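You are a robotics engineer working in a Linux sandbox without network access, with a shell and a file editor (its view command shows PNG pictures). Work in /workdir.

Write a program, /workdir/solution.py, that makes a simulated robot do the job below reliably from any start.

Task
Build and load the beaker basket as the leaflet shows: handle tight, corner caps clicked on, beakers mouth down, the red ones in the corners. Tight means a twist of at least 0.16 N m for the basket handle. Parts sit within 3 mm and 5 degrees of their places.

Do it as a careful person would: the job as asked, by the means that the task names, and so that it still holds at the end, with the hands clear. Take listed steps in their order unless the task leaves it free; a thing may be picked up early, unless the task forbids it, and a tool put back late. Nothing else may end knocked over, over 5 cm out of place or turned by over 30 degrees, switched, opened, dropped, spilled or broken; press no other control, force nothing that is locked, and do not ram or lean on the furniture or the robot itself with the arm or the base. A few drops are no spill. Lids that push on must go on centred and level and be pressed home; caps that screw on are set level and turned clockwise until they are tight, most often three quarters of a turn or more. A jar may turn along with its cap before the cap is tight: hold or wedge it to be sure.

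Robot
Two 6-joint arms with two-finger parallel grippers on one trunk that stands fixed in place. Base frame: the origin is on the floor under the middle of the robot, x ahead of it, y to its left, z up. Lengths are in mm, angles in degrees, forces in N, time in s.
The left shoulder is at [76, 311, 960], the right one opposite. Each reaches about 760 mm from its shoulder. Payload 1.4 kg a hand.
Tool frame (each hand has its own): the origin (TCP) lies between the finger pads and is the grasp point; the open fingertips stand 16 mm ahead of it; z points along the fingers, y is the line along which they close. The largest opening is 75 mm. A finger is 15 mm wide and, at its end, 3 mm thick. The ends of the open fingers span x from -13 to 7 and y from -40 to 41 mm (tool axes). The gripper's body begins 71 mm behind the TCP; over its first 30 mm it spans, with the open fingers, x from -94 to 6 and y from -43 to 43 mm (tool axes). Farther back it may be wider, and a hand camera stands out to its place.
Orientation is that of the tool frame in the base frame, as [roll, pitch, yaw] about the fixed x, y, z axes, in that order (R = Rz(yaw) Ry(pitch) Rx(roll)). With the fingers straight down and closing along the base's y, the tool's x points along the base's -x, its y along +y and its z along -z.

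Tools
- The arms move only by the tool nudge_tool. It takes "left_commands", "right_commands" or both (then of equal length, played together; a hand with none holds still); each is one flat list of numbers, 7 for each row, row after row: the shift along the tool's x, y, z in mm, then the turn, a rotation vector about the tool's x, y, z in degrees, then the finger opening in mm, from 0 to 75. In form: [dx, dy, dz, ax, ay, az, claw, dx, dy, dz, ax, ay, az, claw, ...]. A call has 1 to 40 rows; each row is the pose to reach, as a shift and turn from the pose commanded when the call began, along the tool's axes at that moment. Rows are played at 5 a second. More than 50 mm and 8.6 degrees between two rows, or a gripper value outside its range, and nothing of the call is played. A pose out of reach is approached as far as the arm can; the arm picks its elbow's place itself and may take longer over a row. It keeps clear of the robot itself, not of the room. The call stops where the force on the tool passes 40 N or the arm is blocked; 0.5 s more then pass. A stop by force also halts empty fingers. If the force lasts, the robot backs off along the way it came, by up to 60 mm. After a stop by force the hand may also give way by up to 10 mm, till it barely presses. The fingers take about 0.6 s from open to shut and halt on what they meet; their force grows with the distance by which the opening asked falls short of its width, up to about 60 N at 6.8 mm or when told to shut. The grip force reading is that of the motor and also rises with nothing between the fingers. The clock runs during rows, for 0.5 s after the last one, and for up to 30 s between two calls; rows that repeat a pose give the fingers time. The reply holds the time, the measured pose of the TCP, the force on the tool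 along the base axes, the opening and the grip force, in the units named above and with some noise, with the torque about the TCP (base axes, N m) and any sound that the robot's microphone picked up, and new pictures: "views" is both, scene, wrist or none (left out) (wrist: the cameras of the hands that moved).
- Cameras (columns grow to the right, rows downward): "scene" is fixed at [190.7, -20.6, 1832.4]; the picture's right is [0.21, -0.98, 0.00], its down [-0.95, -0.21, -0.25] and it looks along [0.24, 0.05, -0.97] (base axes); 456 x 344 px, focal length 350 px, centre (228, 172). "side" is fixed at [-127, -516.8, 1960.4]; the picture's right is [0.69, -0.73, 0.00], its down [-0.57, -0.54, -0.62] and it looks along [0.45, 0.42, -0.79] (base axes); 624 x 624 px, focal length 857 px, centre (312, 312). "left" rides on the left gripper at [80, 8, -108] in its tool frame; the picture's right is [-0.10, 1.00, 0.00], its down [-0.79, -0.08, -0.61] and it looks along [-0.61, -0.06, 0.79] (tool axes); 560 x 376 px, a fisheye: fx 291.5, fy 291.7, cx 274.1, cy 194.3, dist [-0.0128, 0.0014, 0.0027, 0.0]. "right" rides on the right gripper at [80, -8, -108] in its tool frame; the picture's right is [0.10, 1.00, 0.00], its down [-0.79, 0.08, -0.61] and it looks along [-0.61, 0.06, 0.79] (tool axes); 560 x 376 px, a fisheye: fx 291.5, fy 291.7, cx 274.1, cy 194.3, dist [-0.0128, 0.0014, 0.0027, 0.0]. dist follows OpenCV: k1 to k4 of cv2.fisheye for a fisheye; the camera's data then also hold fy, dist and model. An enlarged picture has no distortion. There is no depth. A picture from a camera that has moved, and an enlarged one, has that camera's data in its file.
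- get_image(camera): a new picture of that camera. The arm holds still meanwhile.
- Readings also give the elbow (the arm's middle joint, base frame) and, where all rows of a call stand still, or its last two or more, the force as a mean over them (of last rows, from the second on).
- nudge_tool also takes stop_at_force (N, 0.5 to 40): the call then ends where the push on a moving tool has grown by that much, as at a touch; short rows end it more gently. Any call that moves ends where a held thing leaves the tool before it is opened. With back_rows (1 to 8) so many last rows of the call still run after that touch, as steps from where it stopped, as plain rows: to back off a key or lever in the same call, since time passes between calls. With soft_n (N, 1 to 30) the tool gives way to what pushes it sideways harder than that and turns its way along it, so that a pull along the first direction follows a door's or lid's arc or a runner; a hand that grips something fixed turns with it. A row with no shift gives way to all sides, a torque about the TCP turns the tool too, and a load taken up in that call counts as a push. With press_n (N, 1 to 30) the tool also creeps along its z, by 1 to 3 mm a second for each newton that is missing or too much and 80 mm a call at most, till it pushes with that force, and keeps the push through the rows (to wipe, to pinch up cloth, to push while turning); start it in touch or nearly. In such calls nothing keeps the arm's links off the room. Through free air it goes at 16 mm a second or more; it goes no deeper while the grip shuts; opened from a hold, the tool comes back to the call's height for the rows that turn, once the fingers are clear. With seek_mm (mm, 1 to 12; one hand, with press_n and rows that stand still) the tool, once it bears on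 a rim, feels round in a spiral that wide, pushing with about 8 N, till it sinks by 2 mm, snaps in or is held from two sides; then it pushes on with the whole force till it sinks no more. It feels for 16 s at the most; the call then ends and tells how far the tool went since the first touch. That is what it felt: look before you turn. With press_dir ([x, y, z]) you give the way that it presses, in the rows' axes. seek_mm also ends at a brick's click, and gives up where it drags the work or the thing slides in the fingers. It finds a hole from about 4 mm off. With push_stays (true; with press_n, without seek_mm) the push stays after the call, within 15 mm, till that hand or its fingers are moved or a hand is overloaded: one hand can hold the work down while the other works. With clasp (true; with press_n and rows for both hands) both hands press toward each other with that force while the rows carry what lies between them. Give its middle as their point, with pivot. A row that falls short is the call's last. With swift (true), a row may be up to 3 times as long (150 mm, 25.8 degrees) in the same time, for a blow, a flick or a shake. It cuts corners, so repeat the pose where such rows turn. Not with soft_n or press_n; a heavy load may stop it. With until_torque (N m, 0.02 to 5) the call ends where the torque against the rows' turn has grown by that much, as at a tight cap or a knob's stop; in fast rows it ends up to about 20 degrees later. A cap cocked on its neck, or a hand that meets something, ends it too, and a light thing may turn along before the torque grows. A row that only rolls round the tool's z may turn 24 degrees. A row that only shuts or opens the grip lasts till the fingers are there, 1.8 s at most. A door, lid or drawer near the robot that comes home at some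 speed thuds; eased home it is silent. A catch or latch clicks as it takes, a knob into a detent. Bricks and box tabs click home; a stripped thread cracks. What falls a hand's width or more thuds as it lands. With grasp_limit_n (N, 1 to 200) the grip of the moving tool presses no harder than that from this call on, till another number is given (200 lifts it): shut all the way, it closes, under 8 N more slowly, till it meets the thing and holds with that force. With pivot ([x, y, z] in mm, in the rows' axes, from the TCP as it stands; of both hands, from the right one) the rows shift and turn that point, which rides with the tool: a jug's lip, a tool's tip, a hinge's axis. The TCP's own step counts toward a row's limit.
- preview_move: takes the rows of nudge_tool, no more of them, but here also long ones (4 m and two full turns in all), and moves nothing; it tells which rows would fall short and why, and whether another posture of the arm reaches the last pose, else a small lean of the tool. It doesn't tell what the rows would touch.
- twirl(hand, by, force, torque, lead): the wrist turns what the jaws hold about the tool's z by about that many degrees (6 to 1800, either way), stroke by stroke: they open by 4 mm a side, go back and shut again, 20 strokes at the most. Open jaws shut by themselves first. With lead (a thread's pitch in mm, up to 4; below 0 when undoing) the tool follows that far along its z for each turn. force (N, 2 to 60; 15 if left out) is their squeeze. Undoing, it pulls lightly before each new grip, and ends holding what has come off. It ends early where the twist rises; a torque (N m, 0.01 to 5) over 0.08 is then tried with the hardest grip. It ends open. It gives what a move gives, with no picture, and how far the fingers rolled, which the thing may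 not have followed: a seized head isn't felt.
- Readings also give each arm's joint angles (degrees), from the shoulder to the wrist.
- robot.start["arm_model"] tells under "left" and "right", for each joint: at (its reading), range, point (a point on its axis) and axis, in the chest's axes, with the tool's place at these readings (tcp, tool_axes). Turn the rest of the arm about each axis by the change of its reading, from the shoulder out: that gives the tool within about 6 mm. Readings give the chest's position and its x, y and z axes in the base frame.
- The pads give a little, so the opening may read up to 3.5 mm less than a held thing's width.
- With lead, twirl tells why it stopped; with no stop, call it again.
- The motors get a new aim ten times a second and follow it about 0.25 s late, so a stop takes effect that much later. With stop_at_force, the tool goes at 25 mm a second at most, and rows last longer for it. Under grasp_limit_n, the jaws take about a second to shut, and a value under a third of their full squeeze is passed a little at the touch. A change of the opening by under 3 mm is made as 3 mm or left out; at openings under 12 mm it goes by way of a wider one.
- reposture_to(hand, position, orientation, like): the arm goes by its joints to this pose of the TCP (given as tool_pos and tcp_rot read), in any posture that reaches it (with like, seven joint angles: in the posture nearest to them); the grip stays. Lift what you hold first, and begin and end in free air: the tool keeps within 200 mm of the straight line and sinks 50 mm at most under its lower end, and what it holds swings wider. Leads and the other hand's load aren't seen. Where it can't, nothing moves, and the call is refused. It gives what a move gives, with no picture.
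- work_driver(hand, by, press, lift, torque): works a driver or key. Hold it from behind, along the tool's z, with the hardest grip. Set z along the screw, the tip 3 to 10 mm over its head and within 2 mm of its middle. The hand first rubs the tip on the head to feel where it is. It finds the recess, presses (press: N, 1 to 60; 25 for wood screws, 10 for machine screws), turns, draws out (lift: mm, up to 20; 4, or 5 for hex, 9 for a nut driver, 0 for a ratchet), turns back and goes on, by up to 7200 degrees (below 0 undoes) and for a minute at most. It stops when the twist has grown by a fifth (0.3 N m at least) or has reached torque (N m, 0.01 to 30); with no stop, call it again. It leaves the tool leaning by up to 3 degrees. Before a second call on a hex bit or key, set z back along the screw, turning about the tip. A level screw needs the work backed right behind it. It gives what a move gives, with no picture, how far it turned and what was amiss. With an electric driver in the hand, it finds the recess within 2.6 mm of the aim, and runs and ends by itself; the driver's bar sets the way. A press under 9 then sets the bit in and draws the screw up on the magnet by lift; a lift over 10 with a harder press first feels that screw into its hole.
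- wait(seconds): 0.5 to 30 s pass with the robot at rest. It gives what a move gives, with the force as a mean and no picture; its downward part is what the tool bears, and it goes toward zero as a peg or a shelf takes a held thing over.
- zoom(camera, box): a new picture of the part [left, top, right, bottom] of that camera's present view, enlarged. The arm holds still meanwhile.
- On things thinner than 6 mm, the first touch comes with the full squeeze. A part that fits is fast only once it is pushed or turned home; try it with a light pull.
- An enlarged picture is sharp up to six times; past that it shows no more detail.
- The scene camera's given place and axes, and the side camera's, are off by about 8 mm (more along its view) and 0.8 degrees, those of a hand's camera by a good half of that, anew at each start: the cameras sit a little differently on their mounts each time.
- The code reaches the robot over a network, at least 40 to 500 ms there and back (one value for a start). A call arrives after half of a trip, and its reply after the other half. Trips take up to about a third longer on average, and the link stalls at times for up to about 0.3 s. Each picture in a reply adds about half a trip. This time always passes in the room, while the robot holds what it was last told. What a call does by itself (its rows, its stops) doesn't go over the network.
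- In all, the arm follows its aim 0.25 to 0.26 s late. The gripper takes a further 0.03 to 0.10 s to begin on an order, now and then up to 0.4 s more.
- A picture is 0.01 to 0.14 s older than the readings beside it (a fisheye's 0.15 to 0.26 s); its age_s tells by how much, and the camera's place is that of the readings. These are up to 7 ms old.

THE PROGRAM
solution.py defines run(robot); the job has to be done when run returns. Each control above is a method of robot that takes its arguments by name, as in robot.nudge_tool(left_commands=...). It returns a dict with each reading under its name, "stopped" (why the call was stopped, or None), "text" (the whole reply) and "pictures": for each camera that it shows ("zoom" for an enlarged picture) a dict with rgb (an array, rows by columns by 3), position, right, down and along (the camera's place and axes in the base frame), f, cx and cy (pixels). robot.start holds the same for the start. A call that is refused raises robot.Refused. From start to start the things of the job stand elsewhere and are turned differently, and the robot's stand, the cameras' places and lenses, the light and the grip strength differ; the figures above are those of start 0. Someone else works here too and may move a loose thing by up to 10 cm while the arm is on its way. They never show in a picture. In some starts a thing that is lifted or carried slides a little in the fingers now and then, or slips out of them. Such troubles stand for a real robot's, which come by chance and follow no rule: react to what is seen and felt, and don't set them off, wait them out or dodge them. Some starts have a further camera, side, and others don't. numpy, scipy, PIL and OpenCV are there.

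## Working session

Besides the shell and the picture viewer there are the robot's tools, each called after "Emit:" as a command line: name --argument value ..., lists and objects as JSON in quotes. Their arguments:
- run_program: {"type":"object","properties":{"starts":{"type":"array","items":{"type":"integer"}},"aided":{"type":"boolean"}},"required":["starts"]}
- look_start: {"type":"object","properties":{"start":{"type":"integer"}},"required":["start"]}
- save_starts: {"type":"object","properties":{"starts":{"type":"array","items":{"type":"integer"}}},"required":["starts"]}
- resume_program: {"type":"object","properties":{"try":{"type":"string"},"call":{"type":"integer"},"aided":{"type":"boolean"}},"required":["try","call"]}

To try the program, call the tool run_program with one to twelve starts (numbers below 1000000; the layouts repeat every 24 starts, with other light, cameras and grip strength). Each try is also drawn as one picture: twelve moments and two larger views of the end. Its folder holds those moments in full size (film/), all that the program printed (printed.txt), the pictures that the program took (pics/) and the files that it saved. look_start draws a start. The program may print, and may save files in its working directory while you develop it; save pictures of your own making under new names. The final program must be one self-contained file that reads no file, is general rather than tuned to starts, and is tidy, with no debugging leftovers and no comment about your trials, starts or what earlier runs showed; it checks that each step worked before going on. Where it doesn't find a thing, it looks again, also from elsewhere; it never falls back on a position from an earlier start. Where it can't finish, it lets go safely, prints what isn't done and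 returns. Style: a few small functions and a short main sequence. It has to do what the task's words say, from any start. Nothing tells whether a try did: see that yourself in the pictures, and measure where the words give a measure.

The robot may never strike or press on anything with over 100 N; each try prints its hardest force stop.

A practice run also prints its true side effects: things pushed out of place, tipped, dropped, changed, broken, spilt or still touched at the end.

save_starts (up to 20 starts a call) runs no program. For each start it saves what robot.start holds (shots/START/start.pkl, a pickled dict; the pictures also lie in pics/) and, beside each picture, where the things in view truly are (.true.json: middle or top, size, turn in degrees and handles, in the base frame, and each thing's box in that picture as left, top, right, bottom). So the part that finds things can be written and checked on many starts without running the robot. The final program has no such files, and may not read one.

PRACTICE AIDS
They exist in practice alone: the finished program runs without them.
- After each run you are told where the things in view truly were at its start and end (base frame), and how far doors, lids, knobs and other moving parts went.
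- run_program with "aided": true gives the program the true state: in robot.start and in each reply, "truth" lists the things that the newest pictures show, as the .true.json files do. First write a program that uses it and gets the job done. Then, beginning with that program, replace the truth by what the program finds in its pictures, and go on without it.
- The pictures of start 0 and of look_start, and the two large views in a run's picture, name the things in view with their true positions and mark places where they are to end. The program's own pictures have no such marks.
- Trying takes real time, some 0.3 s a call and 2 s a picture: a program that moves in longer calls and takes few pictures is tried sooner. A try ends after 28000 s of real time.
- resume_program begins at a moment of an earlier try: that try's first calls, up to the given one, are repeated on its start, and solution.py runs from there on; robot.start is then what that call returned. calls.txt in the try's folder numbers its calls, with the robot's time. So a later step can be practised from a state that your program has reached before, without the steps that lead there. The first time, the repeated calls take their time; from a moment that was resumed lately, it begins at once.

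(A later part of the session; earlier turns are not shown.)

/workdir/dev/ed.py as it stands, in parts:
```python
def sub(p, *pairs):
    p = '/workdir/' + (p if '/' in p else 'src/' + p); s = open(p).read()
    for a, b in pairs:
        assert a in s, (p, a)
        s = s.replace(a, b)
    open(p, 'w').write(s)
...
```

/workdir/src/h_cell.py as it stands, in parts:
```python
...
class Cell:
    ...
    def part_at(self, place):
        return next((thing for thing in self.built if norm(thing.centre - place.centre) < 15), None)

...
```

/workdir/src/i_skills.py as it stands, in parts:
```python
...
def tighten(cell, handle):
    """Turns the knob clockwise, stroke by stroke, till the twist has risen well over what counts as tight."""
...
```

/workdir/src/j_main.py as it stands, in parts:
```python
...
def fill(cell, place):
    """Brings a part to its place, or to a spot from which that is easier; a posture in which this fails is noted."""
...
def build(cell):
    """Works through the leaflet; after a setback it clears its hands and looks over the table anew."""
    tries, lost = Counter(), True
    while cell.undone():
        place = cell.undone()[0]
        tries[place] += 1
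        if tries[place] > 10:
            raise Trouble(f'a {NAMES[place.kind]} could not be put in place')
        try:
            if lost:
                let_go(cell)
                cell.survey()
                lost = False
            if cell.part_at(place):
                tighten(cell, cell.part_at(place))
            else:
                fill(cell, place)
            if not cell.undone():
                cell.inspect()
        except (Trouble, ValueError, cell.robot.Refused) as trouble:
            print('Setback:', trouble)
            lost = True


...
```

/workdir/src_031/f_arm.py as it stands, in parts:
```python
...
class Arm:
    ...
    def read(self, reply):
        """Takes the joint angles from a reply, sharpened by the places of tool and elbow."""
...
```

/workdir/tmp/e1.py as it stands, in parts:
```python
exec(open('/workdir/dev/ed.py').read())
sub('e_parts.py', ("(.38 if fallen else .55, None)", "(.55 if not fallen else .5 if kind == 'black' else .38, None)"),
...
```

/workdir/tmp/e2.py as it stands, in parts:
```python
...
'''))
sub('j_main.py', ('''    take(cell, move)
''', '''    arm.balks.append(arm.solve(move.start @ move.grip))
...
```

Emit:
run_program --starts '[51,52,53,54,55,57,59,61,64,66,69,71]'

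```text
start 51: the program ran to its end; ended at 1385 s after 932 calls; force stops 0; side effects: none; picture: runs/032_start51/film.png
truly, at the start (base frame, mm): divider middle [509.0, -183.0, 765.0], turned -2.0 degrees; divider middle [510.0, -248.0, 772.0], turned 0.0 degrees; divider middle [510.0, -284.0, 772.0], turned 0.0 degrees; divider middle [509.0, -330.0, 772.0], turned 0.0 degrees; juice beaker middle [334.0, 120.0, 778.0], turned 81.0 degrees; juice beaker middle [321.0, 227.0, 778.0], turned 70.0 degrees; juice beaker middle [422.0, 102.0, 778.0], turned 92.0 degrees; juice beaker middle [426.0, 214.0, 778.0], turned 96.0 degrees; juice beaker middle [498.0, 113.0, 778.0], turned 90.0 degrees; juice beaker middle [504.0, 184.0, 778.0], turned 98.0 degrees; juice beaker middle [570.0, 91.0, 778.0], turned 90.0 degrees; juice beaker middle [578.0, 200.0, 778.0], turned 93.0 degrees; basket handle middle [272.0, -164.0, 756.0], turned 171.0 degrees; corner cap middle [289.0, -71.0, 751.0], turned -40.0 degrees; corner cap middle [357.0, -325.0, 751.0], turned -26.0 degrees; corner cap middle [298.0, 29.0, 751.0], turned 8.0 degrees
truly, at the end (base frame, mm): divider middle [444.0, -91.0, 774.0], turned 0.0 degrees; divider middle [444.0, -29.0, 774.0], turned 0.0 degrees; divider middle [413.0, -60.0, 774.0], turned 89.0 degrees; divider middle [475.0, -61.0, 774.0], turned 90.0 degrees; juice beaker middle [505.0, -124.0, 784.0], turned 65.0 degrees; juice beaker middle [444.0, -121.0, 784.0], turned 59.0 degrees; juice beaker middle [382.0, -122.0, 784.0], turned 79.0 degrees; juice beaker middle [445.0, 2.0, 784.0], turned 59.0 degrees; juice beaker middle [506.0, -60.0, 784.0], turned 80.0 degrees; juice beaker middle [506.0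, 2.0, 784.0], turned 58.0 degrees; juice beaker middle [381.0, -60.0, 784.0], turned 62.0 degrees; juice beaker middle [383.0, 3.0, 784.0], turned 56.0 degrees; basket handle middle [444.0, -60.0, 805.0], turned -167.0 degrees; corner cap middle [544.0, -160.0, 802.0], turned -90.0 degrees; corner cap middle [344.0, 41.0, 802.0], turned 82.0 degrees; corner cap middle [544.0, 40.0, 802.0], turned 48.0 degrees
Setback: the corner cap is not where it was
The basket is built and loaded.

start 52: the program ran to its end; ended at 1543 s after 844 calls; force stops 0; side effects: none; picture: runs/032_start52/film.png
truly, at the start (base frame, mm): divider middle [553.0, -97.0, 768.0], turned 0.0 degrees; divider middle [546.0, -133.0, 772.0], turned 3.0 degrees; divider middle [560.0, -184.0, 772.0], turned 0.0 degrees; divider middle [560.0, -220.0, 772.0], turned 0.0 degrees; juice beaker middle [328.0, 136.0, 778.0], turned 86.0 degrees; juice beaker middle [375.0, 310.0, 778.0], turned 69.0 degrees; juice beaker middle [390.0, 218.0, 778.0], turned 62.0 degrees; juice beaker middle [459.0, 333.0, 778.0], turned 99.0 degrees; juice beaker middle [491.0, 219.0, 778.0], turned 119.0 degrees; juice beaker middle [558.0, 311.0, 778.0], turned 95.0 degrees; juice beaker middle [595.0, 223.0, 778.0], turned 88.0 degrees; juice beaker middle [634.0, 298.0, 778.0], turned 74.0 degrees; basket handle middle [411.0, -143.0, 757.0], turned -100.0 degrees; corner cap middle [357.0, -9.0, 751.0], turned -57.0 degrees; corner cap middle [358.0, -79.0, 751.0], turned 109.0 degrees; corner cap middle [411.0, -247.0, 751.0], turned 33.0 degrees
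truly, at the end (base frame, mm): divider middle [493.0, 9.0, 774.0], turned 0.0 degrees; divider middle [493.0, 71.0, 774.0], turned 0.0 degrees; divider middle [463.0, 39.0, 774.0], turned 90.0 degrees; divider middle [523.0, 40.0, 774.0], turned 90.0 degrees; juice beaker middle [554.0, -23.0, 784.0], turned 66.0 degrees; juice beaker middle [492.0, 103.0, 784.0], turned 19.0 degrees; juice beaker middle [432.0, -22.0, 784.0], turned 52.0 degrees; juice beaker middle [493.0, -22.0, 784.0], turned 29.0 degrees; juice beaker middle [554.0, 41.0, 784.0], turned 99.0 degrees; juice beaker middle [557.0, 103.0, 784.0], turned 45.0 degrees; juice beaker middle [430.0, 40.0, 784.0], turned 48.0 degrees; juice beaker middle [431.0, 102.0, 784.0], turned 22.0 degrees; basket handle middle [493.0, 40.0, 805.0], turned -139.0 degrees; corner cap middle [593.0, 140.0, 802.0], turned -27.0 degrees; corner cap middle [393.0, -60.0, 802.0], turned 117.0 degrees; corner cap middle [593.0, -60.0, 802.0], turned 42.0 degrees
The basket is built and loaded.

start 53: the program ran to its end; ended at 1356 s after 843 calls; force stops 0; side effects: none; picture: runs/032_start53/film.png
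truly, at the start (base frame, mm): divider middle [533.0, -188.0, 768.0], turned -1.0 degrees; divider middle [560.0, -248.0, 772.0], turned 1.0 degrees; divider middle [560.0, -284.0, 772.0], turned 0.0 degrees; divider middle [560.0, -320.0, 772.0], turned 0.0 degrees; juice beaker middle [349.0, 121.0, 778.0], turned 106.0 degrees; juice beaker middle [347.0, 203.0, 778.0], turned 111.0 degrees; juice beaker middle [435.0, 100.0, 778.0], turned 64.0 degrees; juice beaker middle [454.0, 207.0, 778.0], turned 84.0 degrees; juice beaker middle [540.0, 103.0, 778.0], turned 76.0 degrees; juice beaker middle [546.0, 202.0, 778.0], turned 91.0 degrees; juice beaker middle [623.0, 97.0, 778.0], turned 92.0 degrees; juice beaker middle [617.0, 180.0, 778.0], turned 100.0 degrees; basket handle middle [299.0, -134.0, 751.0], turned 120.0 degrees; corner cap middle [371.0, -320.0, 751.0], turned -37.0 degrees; corner cap middle [328.0, -280.0, 751.0], turned -158.0 degrees; corner cap middle [398.0, -267.0, 751.0], turned -106.0 degrees
truly, at the end (base frame, mm): divider middle [493.0, -30.0, 774.0], turned 0.0 degrees; divider middle [493.0, -92.0, 774.0], turned 0.0 degrees; divider middle [462.0, -61.0, 774.0], turned 90.0 degrees; divider middle [523.0, -61.0, 774.0], turned 90.0 degrees; juice beaker middle [555.0, -122.0, 784.0], turned 86.0 degrees; juice beaker middle [555.0, -60.0, 784.0], turned 82.0 degrees; juice beaker middle [555.0, 1.0, 784.0], turned 55.0 degrees; juice beaker middle [492.0, 1.0, 784.0], turned 54.0 degrees; juice beaker middle [493.0, -123.0, 784.0], turned 76.0 degrees; juice beaker middle [431.0, -124.0, 784.0], turned 63.0 degrees; juice beaker middle [430.0, -60.0, 784.0], turned 71.0 degrees; juice beaker middle [429.0, 2.0, 784.0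], turned 70.0 degrees; basket handle middle [493.0, -61.0, 805.0], turned -168.0 degrees; corner cap middle [394.0, -162.0, 802.0], turned -17.0 degrees; corner cap middle [592.0, 40.0, 802.0], turned -128.0 degrees; corner cap middle [594.0, -160.0, 802.0], turned -93.0 degrees
Setback: stopped in row 7 (right hand): the held thing left the tool; the commanded pose is now the measured one
The basket is built and loaded.

start 54: the program ran to its end; ended at 1797 s after 1219 calls; force stops 0; side effects: none; picture: runs/032_start54/film.png
truly, at the start (base frame, mm): divider middle [579.0, -90.0, 768.0], turned 1.0 degrees; divider middle [535.0, -133.0, 772.0], turned -2.0 degrees; divider middle [556.0, -166.0, 772.0], turned 0.0 degrees; divider middle [560.0, -220.0, 772.0], turned 0.0 degrees; juice beaker middle [382.0, 214.0, 778.0], turned 73.0 degrees; juice beaker middle [350.0, 328.0, 778.0], turned 100.0 degrees; juice beaker middle [337.0, 102.0, 778.0], turned 93.0 degrees; juice beaker middle [466.0, 322.0, 778.0], turned 105.0 degrees; juice beaker middle [466.0, 244.0, 778.0], turned 84.0 degrees; juice beaker middle [551.0, 291.0, 778.0], turned 100.0 degrees; juice beaker middle [555.0, 201.0, 778.0], turned 65.0 degrees; juice beaker middle [716.0, 288.0, 778.0], turned 106.0 degrees; basket handle middle [366.0, -165.0, 757.0], turned 180.0 degrees; corner cap middle [301.0, 164.0, 749.0], turned 179.0 degrees; corner cap middle [311.0, 13.0, 751.0], turned 98.0 degrees; corner cap middle [659.0, 15.0, 751.0], turned -166.0 degrees
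truly, at the end (base frame, mm): divider middle [492.0, 11.0, 774.0], turned 0.0 degrees; divider middle [492.0, 73.0, 774.0], turned 0.0 degrees; divider middle [461.0, 42.0, 774.0], turned 90.0 degrees; divider middle [523.0, 42.0, 774.0], turned 90.0 degrees; juice beaker middle [555.0, 105.0, 784.0], turned 43.0 degrees; juice beaker middle [492.0, 105.0, 784.0], turned 94.0 degrees; juice beaker middle [431.0, -19.0, 784.0], turned 116.0 degrees; juice beaker middle [493.0, -19.0, 784.0], turned 59.0 degrees; juice beaker middle [431.0, 45.0, 784.0], turned 20.0 degrees; juice beaker middle [553.0, -20.0, 784.0], turned 60.0 degrees; juice beaker middle [555.0, 43.0, 784.0], turned 41.0 degrees; juice beaker middle [431.0, 105.0, 784.0], turned 67.0 degrees; basket handle middle [492.0, 43.0, 805.0], turned -155.0 degrees; corner cap middle [393.0, 143.0, 802.0], turned -151.0 degrees; corner cap middle [392.0, -57.0, 802.0], turned 68.0 degrees; corner cap middle [592.0, -57.0, 802.0], turned 133.0 degrees
Setback: the blue beaker is not where it was
The basket is built and loaded.

start 55: the program ran to its end; ended at 1705 s after 986 calls; force stops 0; side effects: none; picture: runs/032_start55/film.png
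truly, at the start (base frame, mm): divider middle [545.0, -82.0, 766.0], turned -3.0 degrees; divider middle [560.0, -148.0, 772.0], turned 0.0 degrees; divider middle [560.0, -172.0, 772.0], turned 2.0 degrees; divider middle [560.0, -220.0, 772.0], turned 0.0 degrees; juice beaker middle [386.0, 215.0, 778.0], turned 69.0 degrees; juice beaker middle [359.0, 314.0, 778.0], turned 113.0 degrees; juice beaker middle [472.0, 216.0, 778.0], turned 81.0 degrees; juice beaker middle [439.0, 321.0, 778.0], turned 87.0 degrees; juice beaker middle [550.0, 197.0, 778.0], turned 66.0 degrees; juice beaker middle [525.0, 297.0, 778.0], turned 65.0 degrees; juice beaker middle [643.0, 217.0, 778.0], turned 94.0 degrees; juice beaker middle [645.0, 306.0, 778.0], turned 73.0 degrees; basket handle middle [636.0, -27.0, 757.0], turned -90.0 degrees; corner cap middle [423.0, -211.0, 751.0], turned -63.0 degrees; corner cap middle [437.0, -167.0, 751.0], turned 168.0 degrees; corner cap middle [319.0, 191.0, 751.0], turned -69.0 degrees
truly, at the end (base frame, mm): divider middle [485.0, 9.0, 774.0], turned -1.0 degrees; divider middle [487.0, 71.0, 774.0], turned -1.0 degrees; divider middle [456.0, 40.0, 774.0], turned 88.0 degrees; divider middle [517.0, 39.0, 774.0], turned 89.0 degrees; juice beaker middle [424.0, -21.0, 784.0], turned 49.0 degrees; juice beaker middle [488.0, 101.0, 784.0], turned 53.0 degrees; juice beaker middle [547.0, -24.0, 784.0], turned -95.0 degrees; juice beaker middle [485.0, -23.0, 784.0], turned 27.0 degrees; juice beaker middle [549.0, 38.0, 784.0], turned 45.0 degrees; juice beaker middle [550.0, 101.0, 784.0], turned 16.0 degrees; juice beaker middle [624.0, 137.0, 763.0], turned -162.0 degrees; juice beaker middle [645.0, 306.0, 778.0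], turned 73.0 degrees; basket handle middle [487.0, 40.0, 805.0], turned -101.0 degrees; corner cap middle [384.0, -58.0, 802.0], turned -64.0 degrees; corner cap middle [584.0, -63.0, 802.0], turned 167.0 degrees; corner cap middle [389.0, 142.0, 802.0], turned -17.0 degrees
Setback: the teal divider is not where it was
Setback: stopped in row 8 (right hand): the held thing left the tool; the commanded pose is now the measured one
Setback: stopped in row 8 (left hand): the held thing left the tool; the commanded pose is now the measured one
Setback: no way to bring a blue beaker to its place
Setback: no way to bring a blue beaker to its place
Setback: no way to bring a blue beaker to its place
Setback: no way to bring a blue beaker to its place
Setback: no way to bring a blue beaker to its place
Setback: no way to bring a blue beaker to its place
Setback: no way to bring a blue beaker to its place
Setback: no way to bring a blue beaker to its place
Setback: no way to bring a blue beaker to its place
Giving up: a blue beaker could not be put in place
Not done: blue beaker, red beaker

start 57: the program ran to its end; ended at 1314 s after 794 calls; force stops 0; side effects: none; picture: runs/032_start57/film.png
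truly, at the start (base frame, mm): divider middle [560.0, -112.0, 772.0], turned 1.0 degrees; divider middle [560.0, -148.0, 772.0], turned 0.0 degrees; divider middle [557.0, -190.0, 772.0], turned 6.0 degrees; divider middle [560.0, -220.0, 772.0], turned 0.0 degrees; juice beaker middle [343.0, 167.0, 778.0], turned 88.0 degrees; juice beaker middle [364.0, 331.0, 778.0], turned 106.0 degrees; juice beaker middle [468.0, 198.0, 778.0], turned 84.0 degrees; juice beaker middle [449.0, 337.0, 778.0], turned 113.0 degrees; juice beaker middle [552.0, 203.0, 778.0], turned 85.0 degrees; juice beaker middle [536.0, 290.0, 778.0], turned 99.0 degrees; juice beaker middle [625.0, 212.0, 778.0], turned 90.0 degrees; juice beaker middle [609.0, 348.0, 778.0], turned 81.0 degrees; basket handle middle [366.0, -208.0, 757.0], turned 106.0 degrees; corner cap middle [340.0, 52.0, 751.0], turned -132.0 degrees; corner cap middle [425.0, -199.0, 751.0], turned -30.0 degrees; corner cap middle [311.0, 98.0, 751.0], turned -164.0 degrees
truly, at the end (base frame, mm): divider middle [495.0, 7.0, 774.0], turned 0.0 degrees; divider middle [494.0, 69.0, 774.0], turned 0.0 degrees; divider middle [463.0, 38.0, 774.0], turned 90.0 degrees; divider middle [525.0, 38.0, 774.0], turned 90.0 degrees; juice beaker middle [433.0, 100.0, 784.0], turned 70.0 degrees; juice beaker middle [493.0, 101.0, 784.0], turned 56.0 degrees; juice beaker middle [433.0, -24.0, 784.0], turned 65.0 degrees; juice beaker middle [495.0, -23.0, 784.0], turned 66.0 degrees; juice beaker middle [556.0, 39.0, 784.0], turned 66.0 degrees; juice beaker middle [555.0, 101.0, 784.0], turned 50.0 degrees; juice beaker middle [432.0, 37.0, 784.0], turned 62.0 degrees; juice beaker middle [555.0, -22.0, 784.0], turned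 31.0 degrees; basket handle middle [495.0, 38.0, 805.0], turned 49.0 degrees; corner cap middle [594.0, 139.0, 802.0], turned -92.0 degrees; corner cap middle [595.0, -61.0, 802.0], turned -30.0 degrees; corner cap middle [395.0, -62.0, 802.0], turned 167.0 degrees
Setback: the handle is not where it was
Trying again: the handle does not go onto its stud
The basket is built and loaded.

start 59: the program ran to its end; ended at 1540 s after 891 calls; force stops 0; side effects: none; picture: runs/032_start59/film.png
truly, at the start (base frame, mm): divider middle [560.0, -145.0, 768.0], turned 2.0 degrees; divider middle [578.0, -183.0, 772.0], turned 4.0 degrees; divider middle [560.0, -234.0, 772.0], turned 0.0 degrees; divider middle [560.0, -270.0, 772.0], turned 0.0 degrees; juice beaker middle [345.0, 128.0, 778.0], turned 88.0 degrees; juice beaker middle [375.0, 275.0, 778.0], turned 127.0 degrees; juice beaker middle [447.0, 159.0, 778.0], turned 84.0 degrees; juice beaker middle [471.0, 283.0, 778.0], turned 75.0 degrees; juice beaker middle [526.0, 157.0, 778.0], turned 92.0 degrees; juice beaker middle [548.0, 260.0, 778.0], turned 93.0 degrees; juice beaker middle [630.0, 159.0, 778.0], turned 108.0 degrees; juice beaker middle [624.0, 236.0, 778.0], turned 92.0 degrees; basket handle middle [397.0, -225.0, 757.0], turned -141.0 degrees; corner cap middle [316.0, -205.0, 751.0], turned -106.0 degrees; corner cap middle [334.0, 46.0, 751.0], turned -25.0 degrees; corner cap middle [309.0, -49.0, 751.0], turned 45.0 degrees
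truly, at the end (base frame, mm): divider middle [492.0, -40.0, 774.0], turned 0.0 degrees; divider middle [492.0, 23.0, 774.0], turned 0.0 degrees; divider middle [522.0, -9.0, 774.0], turned 90.0 degrees; divider middle [461.0, -9.0, 774.0], turned 90.0 degrees; juice beaker middle [554.0, -71.0, 784.0], turned 78.0 degrees; juice beaker middle [492.0, 55.0, 784.0], turned 87.0 degrees; juice beaker middle [430.0, -69.0, 784.0], turned 65.0 degrees; juice beaker middle [491.0, -71.0, 784.0], turned 15.0 degrees; juice beaker middle [554.0, -8.0, 784.0], turned 82.0 degrees; juice beaker middle [555.0, 54.0, 784.0], turned 54.0 degrees; juice beaker middle [429.0, -9.0, 784.0], turned 55.0 degrees; juice beaker middle [431.0, 54.0, 784.0], turned 58.0 degrees; basket handle middle [492.0, -8.0, 805.0], turned -160.0 degrees; corner cap middle [593.0, 91.0, 802.0], turned -45.0 degrees; corner cap middle [592.0, -109.0, 802.0], turned -64.0 degrees; corner cap middle [392.0, -108.0, 802.0], turned 14.0 degrees
The basket is built and loaded.

start 61: the program ran to its end; ended at 1541 s after 954 calls; force stops 0; side effects: none; picture: runs/032_start61/film.png
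truly, at the start (base frame, mm): divider middle [569.0, -184.0, 765.0], turned -1.0 degrees; divider middle [560.0, -248.0, 772.0], turned 0.0 degrees; divider middle [558.0, -271.0, 772.0], turned -2.0 degrees; divider middle [560.0, -320.0, 772.0], turned 0.0 degrees; juice beaker middle [339.0, 80.0, 778.0], turned 103.0 degrees; juice beaker middle [396.0, 212.0, 778.0], turned 85.0 degrees; juice beaker middle [462.0, 113.0, 778.0], turned 102.0 degrees; juice beaker middle [473.0, 194.0, 778.0], turned 88.0 degrees; juice beaker middle [552.0, 96.0, 778.0], turned 93.0 degrees; juice beaker middle [547.0, 224.0, 778.0], turned 91.0 degrees; juice beaker middle [648.0, 94.0, 778.0], turned 89.0 degrees; juice beaker middle [631.0, 235.0, 778.0], turned 111.0 degrees; basket handle middle [338.0, -102.0, 756.0], turned -162.0 degrees; corner cap middle [662.0, -151.0, 751.0], turned -2.0 degrees; corner cap middle [439.0, -210.0, 751.0], turned 169.0 degrees; corner cap middle [659.0, -64.0, 751.0], turned -113.0 degrees
truly, at the end (base frame, mm): divider middle [492.0, -89.0, 774.0], turned 1.0 degrees; divider middle [492.0, -27.0, 774.0], turned 1.0 degrees; divider middle [461.0, -58.0, 774.0], turned 90.0 degrees; divider middle [522.0, -57.0, 774.0], turned 90.0 degrees; juice beaker middle [555.0, -117.0, 784.0], turned 90.0 degrees; juice beaker middle [493.0, -119.0, 784.0], turned 65.0 degrees; juice beaker middle [430.0, 4.0, 784.0], turned 81.0 degrees; juice beaker middle [554.0, -57.0, 784.0], turned 42.0 degrees; juice beaker middle [490.0, 5.0, 784.0], turned 73.0 degrees; juice beaker middle [430.0, -119.0, 784.0], turned 40.0 degrees; juice beaker middle [428.0, -57.0, 784.0], turned 69.0 degrees; juice beaker middle [555.0, 5.0, 784.0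], turned 62.0 degrees; basket handle middle [492.0, -57.0, 805.0], turned -178.0 degrees; corner cap middle [393.0, -158.0, 802.0], turned 37.0 degrees; corner cap middle [593.0, -156.0, 802.0], turned 159.0 degrees; corner cap middle [591.0, 44.0, 802.0], turned -44.0 degrees
Setback: the handle is not where it was let go
The basket is built and loaded.

start 64: the program ran to its end; ended at 2155 s after 1389 calls; force stops 0; side effects: none; picture: runs/032_start64/film.png
truly, at the start (base frame, mm): divider middle [557.0, -83.0, 765.0], turned -1.0 degrees; divider middle [561.0, -130.0, 772.0], turned -2.0 degrees; divider middle [556.0, -165.0, 772.0], turned 5.0 degrees; divider middle [560.0, -220.0, 772.0], turned 0.0 degrees; juice beaker middle [351.0, 203.0, 778.0], turned 71.0 degrees; juice beaker middle [362.0, 321.0, 778.0], turned 64.0 degrees; juice beaker middle [450.0, 193.0, 778.0], turned 85.0 degrees; juice beaker middle [472.0, 328.0, 778.0], turned 67.0 degrees; juice beaker middle [541.0, 218.0, 778.0], turned 71.0 degrees; juice beaker middle [558.0, 320.0, 778.0], turned 95.0 degrees; juice beaker middle [614.0, 226.0, 778.0], turned 94.0 degrees; juice beaker middle [732.0, 274.0, 778.0], turned 107.0 degrees; basket handle middle [318.0, -75.0, 755.0], turned -114.0 degrees; corner cap middle [432.0, -161.0, 751.0], turned 76.0 degrees; corner cap middle [323.0, 11.0, 751.0], turned 114.0 degrees; corner cap middle [640.0, 139.0, 751.0], turned 8.0 degrees
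truly, at the end (base frame, mm): divider middle [489.0, 9.0, 774.0], turned -2.0 degrees; divider middle [492.0, 71.0, 774.0], turned -2.0 degrees; divider middle [459.0, 41.0, 774.0], turned 88.0 degrees; divider middle [521.0, 38.0, 774.0], turned 88.0 degrees; juice beaker middle [426.0, -19.0, 784.0], turned 61.0 degrees; juice beaker middle [492.0, 101.0, 784.0], turned 94.0 degrees; juice beaker middle [554.0, 98.0, 784.0], turned 58.0 degrees; juice beaker middle [488.0, -20.0, 784.0], turned -51.0 degrees; juice beaker middle [553.0, 37.0, 784.0], turned 50.0 degrees; juice beaker middle [549.0, -24.0, 784.0], turned 54.0 degrees; juice beaker middle [428.0, 43.0, 784.0], turned 44.0 degrees; juice beaker middle [431.0, 103.0, 784.0], turned 66.0 degrees; basket handle middle [490.0, 40.0, 805.0], turned -157.0 degrees; corner cap middle [586.0, -64.0, 802.0], turned 74.0 degrees; corner cap middle [594.0, 136.0, 802.0], turned 163.0 degrees; corner cap middle [394.0, 144.0, 802.0], turned -21.0 degrees
Setback: a place is out of reach
Setback: the handle does not come tight
The basket is built and loaded.

start 66: the program ran to its end; ended at 1405 s after 883 calls; force stops 0; side effects: none; picture: runs/032_start66/film.png
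truly, at the start (base frame, mm): divider middle [493.0, -241.0, 768.0], turned 0.0 degrees; divider middle [510.0, -298.0, 772.0], turned 0.0 degrees; divider middle [510.0, -334.0, 772.0], turned 0.0 degrees; divider middle [510.0, -370.0, 772.0], turned 0.0 degrees; juice beaker middle [304.0, 51.0, 778.0], turned 92.0 degrees; juice beaker middle [320.0, 139.0, 778.0], turned 78.0 degrees; juice beaker middle [376.0, 46.0, 778.0], turned 87.0 degrees; juice beaker middle [409.0, 123.0, 778.0], turned 99.0 degrees; juice beaker middle [486.0, 72.0, 778.0], turned 106.0 degrees; juice beaker middle [495.0, 146.0, 778.0], turned 90.0 degrees; juice beaker middle [561.0, 67.0, 778.0], turned 98.0 degrees; juice beaker middle [666.0, 122.0, 778.0], turned 79.0 degrees; basket handle middle [351.0, -317.0, 757.0], turned 0.0 degrees; corner cap middle [305.0, -134.0, 751.0], turned -93.0 degrees; corner cap middle [424.0, -400.0, 751.0], turned 13.0 degrees; corner cap middle [343.0, -395.0, 751.0], turned 134.0 degrees
truly, at the end (base frame, mm): divider middle [446.0, -82.0, 774.0], turned 0.0 degrees; divider middle [445.0, -144.0, 774.0], turned 0.0 degrees; divider middle [476.0, -113.0, 774.0], turned 90.0 degrees; divider middle [414.0, -112.0, 774.0], turned 89.0 degrees; juice beaker middle [508.0, -51.0, 784.0], turned 62.0 degrees; juice beaker middle [508.0, -112.0, 784.0], turned 70.0 degrees; juice beaker middle [507.0, -176.0, 784.0], turned 86.0 degrees; juice beaker middle [446.0, -173.0, 784.0], turned 89.0 degrees; juice beaker middle [446.0, -50.0, 784.0], turned 87.0 degrees; juice beaker middle [383.0, -173.0, 784.0], turned 61.0 degrees; juice beaker middle [383.0, -112.0, 784.0], turned 67.0 degrees; juice beaker middle [383.0, -50.0, 784.0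], turned 59.0 degrees; basket handle middle [445.0, -112.0, 805.0], turned -164.0 degrees; corner cap middle [546.0, -13.0, 802.0], turned -133.0 degrees; corner cap middle [346.0, -12.0, 802.0], turned 72.0 degrees; corner cap middle [545.0, -213.0, 802.0], turned -178.0 degrees
Setback: the corner cap is not where it was
The basket is built and loaded.

start 69: the program ran to its end; ended at 1470 s after 923 calls; force stops 0; side effects: none; picture: runs/032_start69/film.png
truly, at the start (base frame, mm): divider middle [506.0, -95.0, 768.0], turned -2.0 degrees; divider middle [535.0, -159.0, 772.0], turned 2.0 degrees; divider middle [510.0, -184.0, 772.0], turned 0.0 degrees; divider middle [510.0, -220.0, 772.0], turned 0.0 degrees; juice beaker middle [283.0, 85.0, 778.0], turned 95.0 degrees; juice beaker middle [329.0, 290.0, 778.0], turned 67.0 degrees; juice beaker middle [409.0, 197.0, 778.0], turned 106.0 degrees; juice beaker middle [419.0, 317.0, 778.0], turned 89.0 degrees; juice beaker middle [490.0, 210.0, 778.0], turned 95.0 degrees; juice beaker middle [504.0, 284.0, 778.0], turned 80.0 degrees; juice beaker middle [588.0, 209.0, 778.0], turned 89.0 degrees; juice beaker middle [574.0, 289.0, 778.0], turned 89.0 degrees; basket handle middle [279.0, -234.0, 755.0], turned -171.0 degrees; corner cap middle [359.0, -174.0, 751.0], turned 53.0 degrees; corner cap middle [375.0, -249.0, 751.0], turned -77.0 degrees; corner cap middle [303.0, -68.0, 751.0], turned -94.0 degrees
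truly, at the end (base frame, mm): divider middle [445.0, 69.0, 774.0], turned 0.0 degrees; divider middle [446.0, 8.0, 774.0], turned 0.0 degrees; divider middle [476.0, 39.0, 774.0], turned 90.0 degrees; divider middle [414.0, 38.0, 774.0], turned 90.0 degrees; juice beaker middle [508.0, -24.0, 784.0], turned 66.0 degrees; juice beaker middle [445.0, 101.0, 784.0], turned 28.0 degrees; juice beaker middle [506.0, 100.0, 784.0], turned 76.0 degrees; juice beaker middle [508.0, 38.0, 784.0], turned 50.0 degrees; juice beaker middle [444.0, -24.0, 784.0], turned 74.0 degrees; juice beaker middle [384.0, -24.0, 784.0], turned 40.0 degrees; juice beaker middle [383.0, 39.0, 784.0], turned 50.0 degrees; juice beaker middle [383.0, 100.0, 784.0], turned 50.0 degrees; basket handle middle [446.0, 38.0, 805.0], turned -116.0 degrees; corner cap middle [346.0, -62.0, 802.0], turned 63.0 degrees; corner cap middle [546.0, -62.0, 802.0], turned -56.0 degrees; corner cap middle [546.0, 138.0, 802.0], turned -42.0 degrees
The basket is built and loaded.

start 71: the program ran to its end; ended at 1184 s after 806 calls; force stops 0; side effects: none; picture: runs/032_start71/film.png
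truly, at the start (base frame, mm): divider middle [518.0, -245.0, 768.0], turned 2.0 degrees; divider middle [527.0, -278.0, 772.0], turned 0.0 degrees; divider middle [510.0, -334.0, 772.0], turned 0.0 degrees; divider middle [510.0, -370.0, 772.0], turned 0.0 degrees; juice beaker middle [344.0, 56.0, 778.0], turned 98.0 degrees; juice beaker middle [302.0, 157.0, 778.0], turned 95.0 degrees; juice beaker middle [415.0, 66.0, 778.0], turned 98.0 degrees; juice beaker middle [403.0, 173.0, 778.0], turned 102.0 degrees; juice beaker middle [488.0, 75.0, 778.0], turned 95.0 degrees; juice beaker middle [486.0, 144.0, 778.0], turned 93.0 degrees; juice beaker middle [572.0, 48.0, 778.0], turned 78.0 degrees; juice beaker middle [592.0, 125.0, 778.0], turned 85.0 degrees; basket handle middle [268.0, -169.0, 756.0], turned -141.0 degrees; corner cap middle [284.0, 20.0, 751.0], turned -24.0 degrees; corner cap middle [335.0, -290.0, 751.0], turned 104.0 degrees; corner cap middle [582.0, -65.0, 751.0], turned -121.0 degrees
truly, at the end (base frame, mm): divider middle [444.0, -81.0, 774.0], turned 0.0 degrees; divider middle [444.0, -143.0, 774.0], turned 0.0 degrees; divider middle [413.0, -112.0, 774.0], turned 90.0 degrees; divider middle [475.0, -112.0, 774.0], turned 90.0 degrees; juice beaker middle [506.0, -49.0, 784.0], turned 118.0 degrees; juice beaker middle [506.0, -110.0, 784.0], turned 66.0 degrees; juice beaker middle [506.0, -173.0, 784.0], turned 126.0 degrees; juice beaker middle [445.0, -50.0, 784.0], turned 72.0 degrees; juice beaker middle [443.0, -174.0, 784.0], turned 105.0 degrees; juice beaker middle [381.0, -174.0, 784.0], turned 73.0 degrees; juice beaker middle [381.0, -111.0, 784.0], turned 59.0 degrees; juice beaker middle [381.0, -49.0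, 784.0], turned 58.0 degrees; basket handle middle [444.0, -111.0, 805.0], turned 67.0 degrees; corner cap middle [544.0, -11.0, 802.0], turned -85.0 degrees; corner cap middle [344.0, -211.0, 802.0], turned 114.0 degrees; corner cap middle [344.0, -11.0, 802.0], turned -121.0 degrees
Setback: the red beaker is not where it was
The basket is built and loaded.
```

```bash
cd /workdir; cp solution.py tmp/solution_032.py; cp -r src src_032; ls runs/032_start64 runs/032_start64/film; ls runs/032_start64/pics | wc -l; head -5 runs/032_start64/calls.txt; awk '{print $4}' runs/032_start64/calls.txt | sort | uniq -c; grep -n reposture runs/032_start64/calls.txt
```

```text
runs/032_start64:
calls.txt
film
film.png
pics
printed.txt
solution.py

runs/032_start64/film:
00_0s.png
01_63s.png
02_108s.png
03_202s.png
04_343s.png
05_482s.png
06_747s.png
07_988s.png
08_1218s.png
09_1502s.png
10_1758s.png
11_2155s.png
1046
1 1.6 s reposture_to
2 2.5 s reposture_to
3 2.6 s zoom
4 3.1 s zoom
5 3.3 s zoom
    868 nudge_tool
      2 reposture_to
    519 zoom
1:1 1.6 s reposture_to
2:2 2.5 s reposture_to
```

View /workdir/runs/032_start55/film.png

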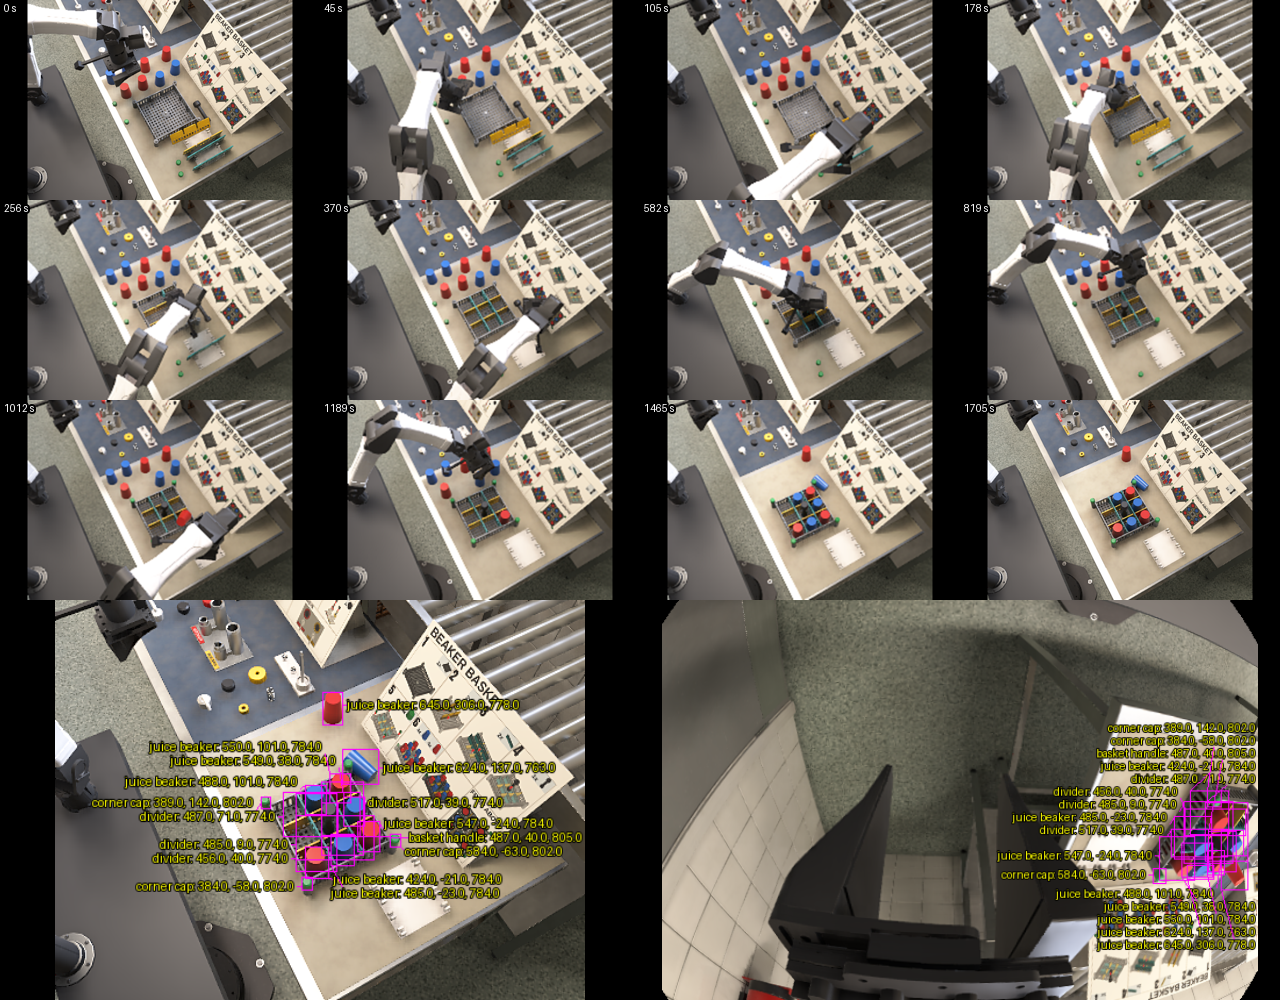

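View /workdir/runs/032_start64/film.png

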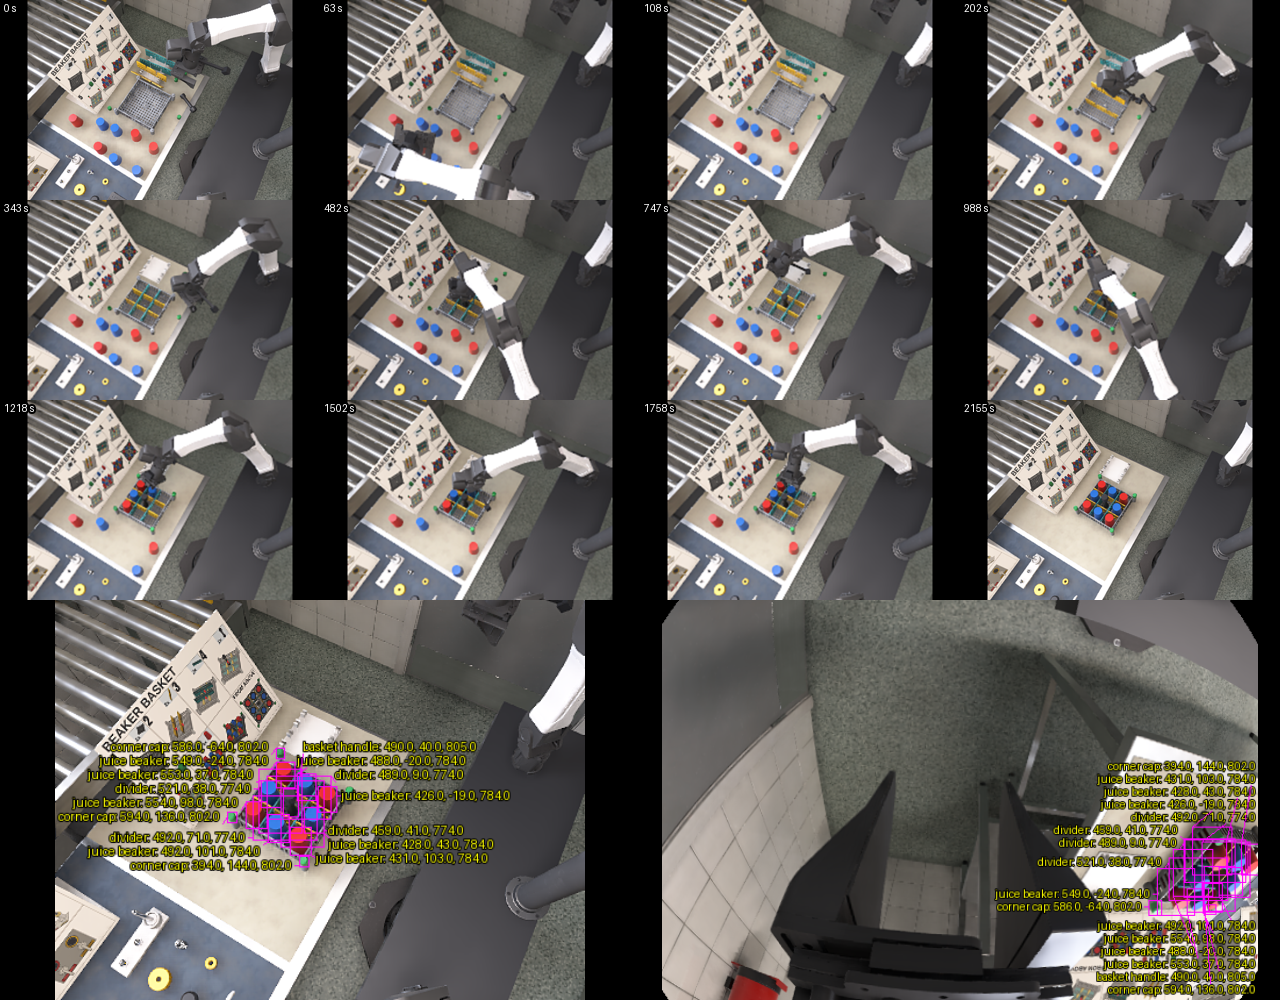

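```bash
cd /workdir; python3 - <<'E'
exec(open('/workdir/dev/ed.py').read())
sub('j_main.py',
("""            if cell.part_at(place):
                tighten(cell, cell.part_at(place))
            else:
                fill(cell, place)
""","""            if not cell.part_at(place):
                fill(cell, place)
            elif place.kind == 'black':
                tighten(cell, cell.part_at(place))
"""))
E
cat tmp/h1.py | cut -c1-250; echo; cat tmp/p4.py | cut -c1-250; cat dev/x8.py dev/x9.py | cut -c1-250; ls runs | grep -E "start(7|31|55)$"; nproc; awk '$2>1150 && $2<1300' runs/032_start64/calls.txt | awk '{printf "%s:%s%s ", $1,$2,substr($4,1,1)}'
```

```text
exec(open('/workdir/dev/lib.py').read())
def tload(d): t = Thing.__new__(Thing); t.__dict__.update(d); return t
def load(run, n):
    d = pickle.load(open(f'/workdir/runs/{run}/ck{n}.pkl', 'rb')); c = Cell.__new__(Cell)
    c.robot, c.arms, c.basket = None, [], tload(d['basket']); c.__dict__.update(d['rest']); c.__dict__.update({k: list(map(tload, v)) for k, v in d['lists'].items()})
    for a, h in zip(d['arms'], d['held']):
        A = Arm.__new__(Arm); A.__dict__.update(dict(drags=[], balks=[]) | a); A.held = h and (h[0], tload(h[1])); c.arms.append(A)
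    return c
if __name__ == '__main__':
  for ck in (207, 221):
    c = load('027_start31', ck)
    h = [t for t in c.loose if t.kind == 'black'][0]
    print(h.centre, h.pose[:3, 2])
    rng = np.random.default_rng(0); n = 60000
    R = aim(rng.uniform(-180, 180, n), rng.uniform(-30, 70, n), rng.uniform(-60, 60, n))
    ax = h.pose[:3, 2]
    skew = np.degrees(np.arcsin(R[:, :, 1] @ ax)); roll = np.degrees(np.arcsin(R[:, 2, 1]))
    for z, w in ((8, 26), (35, 15), (50, 15), (65, 15), (95, 31)):
        for arm in c.arms:
            T = pose(R, apply(h.pose, z * Z) - R @ PAD)
            q, hi = arm.solve(T), arm.solve(shifted(T, LIFT * Z))
            m = np.minimum(reachable(q), reachable(hi)); ok = (m > 1) & (np.abs(skew) < 50) & (np.abs(roll) < 40)
            if not ok.any(): print(z, arm.side, 'none'); continue
            idx = np.flatnonzero(ok)[:3000]
            wide = w + 16
            room = arm.clearance(q[idx], wide, c.things(h), table=False); tab = arm.clearance(q[idx], wide, [])
            good = (room > 2) & (tab > 1.5)
            print(z, arm.side, ok.sum(), good.sum())
            for lim in (10, 20, 30, 40, 50):
                g = good & (np.abs(skew[idx]) < lim)
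                if g.any():
                    k = np.flatnonzero(g)[np.argmax(np.minimum(m[idx][g], 15) + np.minimum(room[g], 10) - np.abs(roll[idx][g]) / 4)]; j = idx[k]
                    print('    skew<%d: n %d skew %.0f roll %.0f tilt %.0f margin %.0f room %.0f table %.0f' % (lim, g.sum(), skew[j], roll[j], np.degrees(np.arccos(-R[j, 2, 2])), m[j], room[k], tab[k]), q[j].round(), 'z', R[j, :, 2], 'x', R[j, :, 0]

exec(open('/workdir/dev/lib.py').read())
for start in map(int, sys.argv[1:]):
    c = Cell.__new__(Cell); c.arms = fake_arms(start); c.rng = np.random.default_rng(0); c.basket, c.places, c.built, c.tight = Thing('basket'), leaflet_places(), [], False
    c.loose = true_things(start); rows = []; t0 = time.time()
    for k, t in enumerate([t for t in c.loose if t.kind == 'red']): t.kind = 'red' if k % 2 else 'blue'
    for place in c.places:
        for _ in range(4):
            try: m = c.plan(place)
            except Trouble as e: rows.append(place.kind[0] + ('-' if 'was found' in str(e) else ' NOWAY')); c.built.append(place); break
            rows.append('%s%s%.0f%s' % (m.thing.kind[0], m.arm.side[0].upper(), m.cost, ('(%.0f,%.0f)' % m.rooms) * int(min(m.rooms) < 2)) + '>' * (m.place is not place)); m.thing.pose = m.end
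            if m.place is place: c.loose.remove(m.thing); c.built.append(m.thing); break
    print(start, ' '.join(rows), '%.0fs' % (time.time() - t0), flush=True)
def main(robot):
    c = restore(robot, '027_start31', 221)
    STATE['maxprints'] = 4
    c.places = c.places[:5]
    build(c)
    let_go(c)
# recovery test: the hand lets go of a few parts during the carry; the handle is not screwed
def main(robot):
    rng = np.random.default_rng(int(robot.start['pictures']['scene']['rgb'].sum()))
    drops = set(rng.choice(range(5, 11), 3, replace=False).tolist()) | ({4} if rng.random() < .35 else set())
    STATE.update(maxprints=12, limit=1700); P('DROPS', drops)
    @wrap(None, 'leaflet_places')
    def _(old): return [p for p in old() if p.kind != 'green']
    @wrap(Cell, 'early_moves')
    def _(old, s): return []
    @wrap(None, 'tighten')
    def _(old, c, h): c.tight = True
    @wrap(None, 'carry')
    def _(old, c, move, rise):
        k = c.places.index(move.place) if move.place in c.places else -1
        if k not in drops: return old(c, move, rise)
        drops.remove(k); arm = move.arm; send = arm.send
        def dropping(commands, **o):
            n = int(len(commands) * rng.uniform(.2, .7)); del arm.send; plain = robot.nudge_tool
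            def nudge(**k):
                key = arm.side + '_commands'; rows = np.reshape(k[key], (-1, 7)); rows[-3:, 6] = min(75, arm.width + 25); k[key] = rows.ravel().tolist(); return plain(**k)
            robot.nudge_tool = nudge
            try: send(commands[:n + 2], **o)
            finally: del robot.nudge_tool; arm.held = None; P('DROPPED', move.thing.kind, apply(arm.tool, PAD))
            raise Trouble('test drop')
        arm.send = dropping
        try: old(c, move, rise)
        finally: arm.__dict__.pop("send", 0)
    @wrap(Cell, 'survey')
    def _(old, s):
        old(s); B = STATE.get('B')
        P('SURVEY loose', [(t.kind[:3], *t.centre.round().astype(int).tolist(), int(np.degrees(np.arccos(t.pose[2, 2])))) for t in s.loose if not stands(t)], 'missing', {k: s.missing(k) for k in COUNTS if s.missing(k)})
        if B is not None: P('SURVEY true', [(t['name'][-6:], *(t['centre'] - B).astype(int).tolist(), t['tilt']) for t in truth() if 8 < t['tilt'] < 175 and 'div' not in t['name'] or 'beaker' in t['name'] and t['tilt'] < 175])
    job(robot)
009_start7
010_start7
011_start7
021_start7
027_start31
028_start31
032_start55
2
731:1150.1n 732:1151.8n 733:1153.4n 734:1153.5z 735:1153.7z 736:1153.9z 737:1156.7n 738:1158.5n 739:1160.2n 740:1161.8n 741:1161.9z 742:1162.1z 743:1163.3z 744:1166.7n 745:1168.3n 746:1170.0n 747:1170.1z 748:1170.3z 749:1171.4z 750:1173.4n 751:1174.6n 752:1177.0n 753:1185.0n 754:1185.0z 755:1185.2z 756:1190.0n 757:1190.0z 758:1194.8n 759:1198.2n 760:1198.3z 761:1201.8n 762:1202.0z 763:1202.1z 764:1202.3z 765:1202.5z 766:1210.0n 767:1210.1z 768:1210.3z 769:1210.5z 770:1212.9n 771:1215.3n 772:1216.5n 773:1217.8n 774:1219.0n 775:1220.3n 776:1221.5n 777:1223.0n 778:1224.2n 779:1225.5n 780:1226.7n 781:1227.9n 782:1229.2n 783:1230.2n 784:1231.0n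 785:1232.4n 786:1240.6n 787:1240.7z 788:1240.9z 789:1241.1z 790:1242.9n 791:1244.6n 792:1246.2n 793:1248.6n 794:1249.9n 795:1251.1n 796:1252.4n 797:1253.6n 798:1254.8n 799:1256.0n 800:1257.2n 801:1258.5n 802:1259.7n 803:1260.9n 804:1262.2n 805:1263.2n 806:1264.0n 807:1265.4n 808:1273.6n 809:1273.8z 810:1273.9z 811:1274.1z 812:1276.9n 813:1278.2n 814:1279.4n 815:1280.6n 816:1281.8n 817:1283.0n 818:1284.2n 819:1285.5n 820:1286.7n 821:1287.9n 822:1289.1n 823:1290.6n 824:1291.6n 825:1292.5n 826:1294.0n 
```

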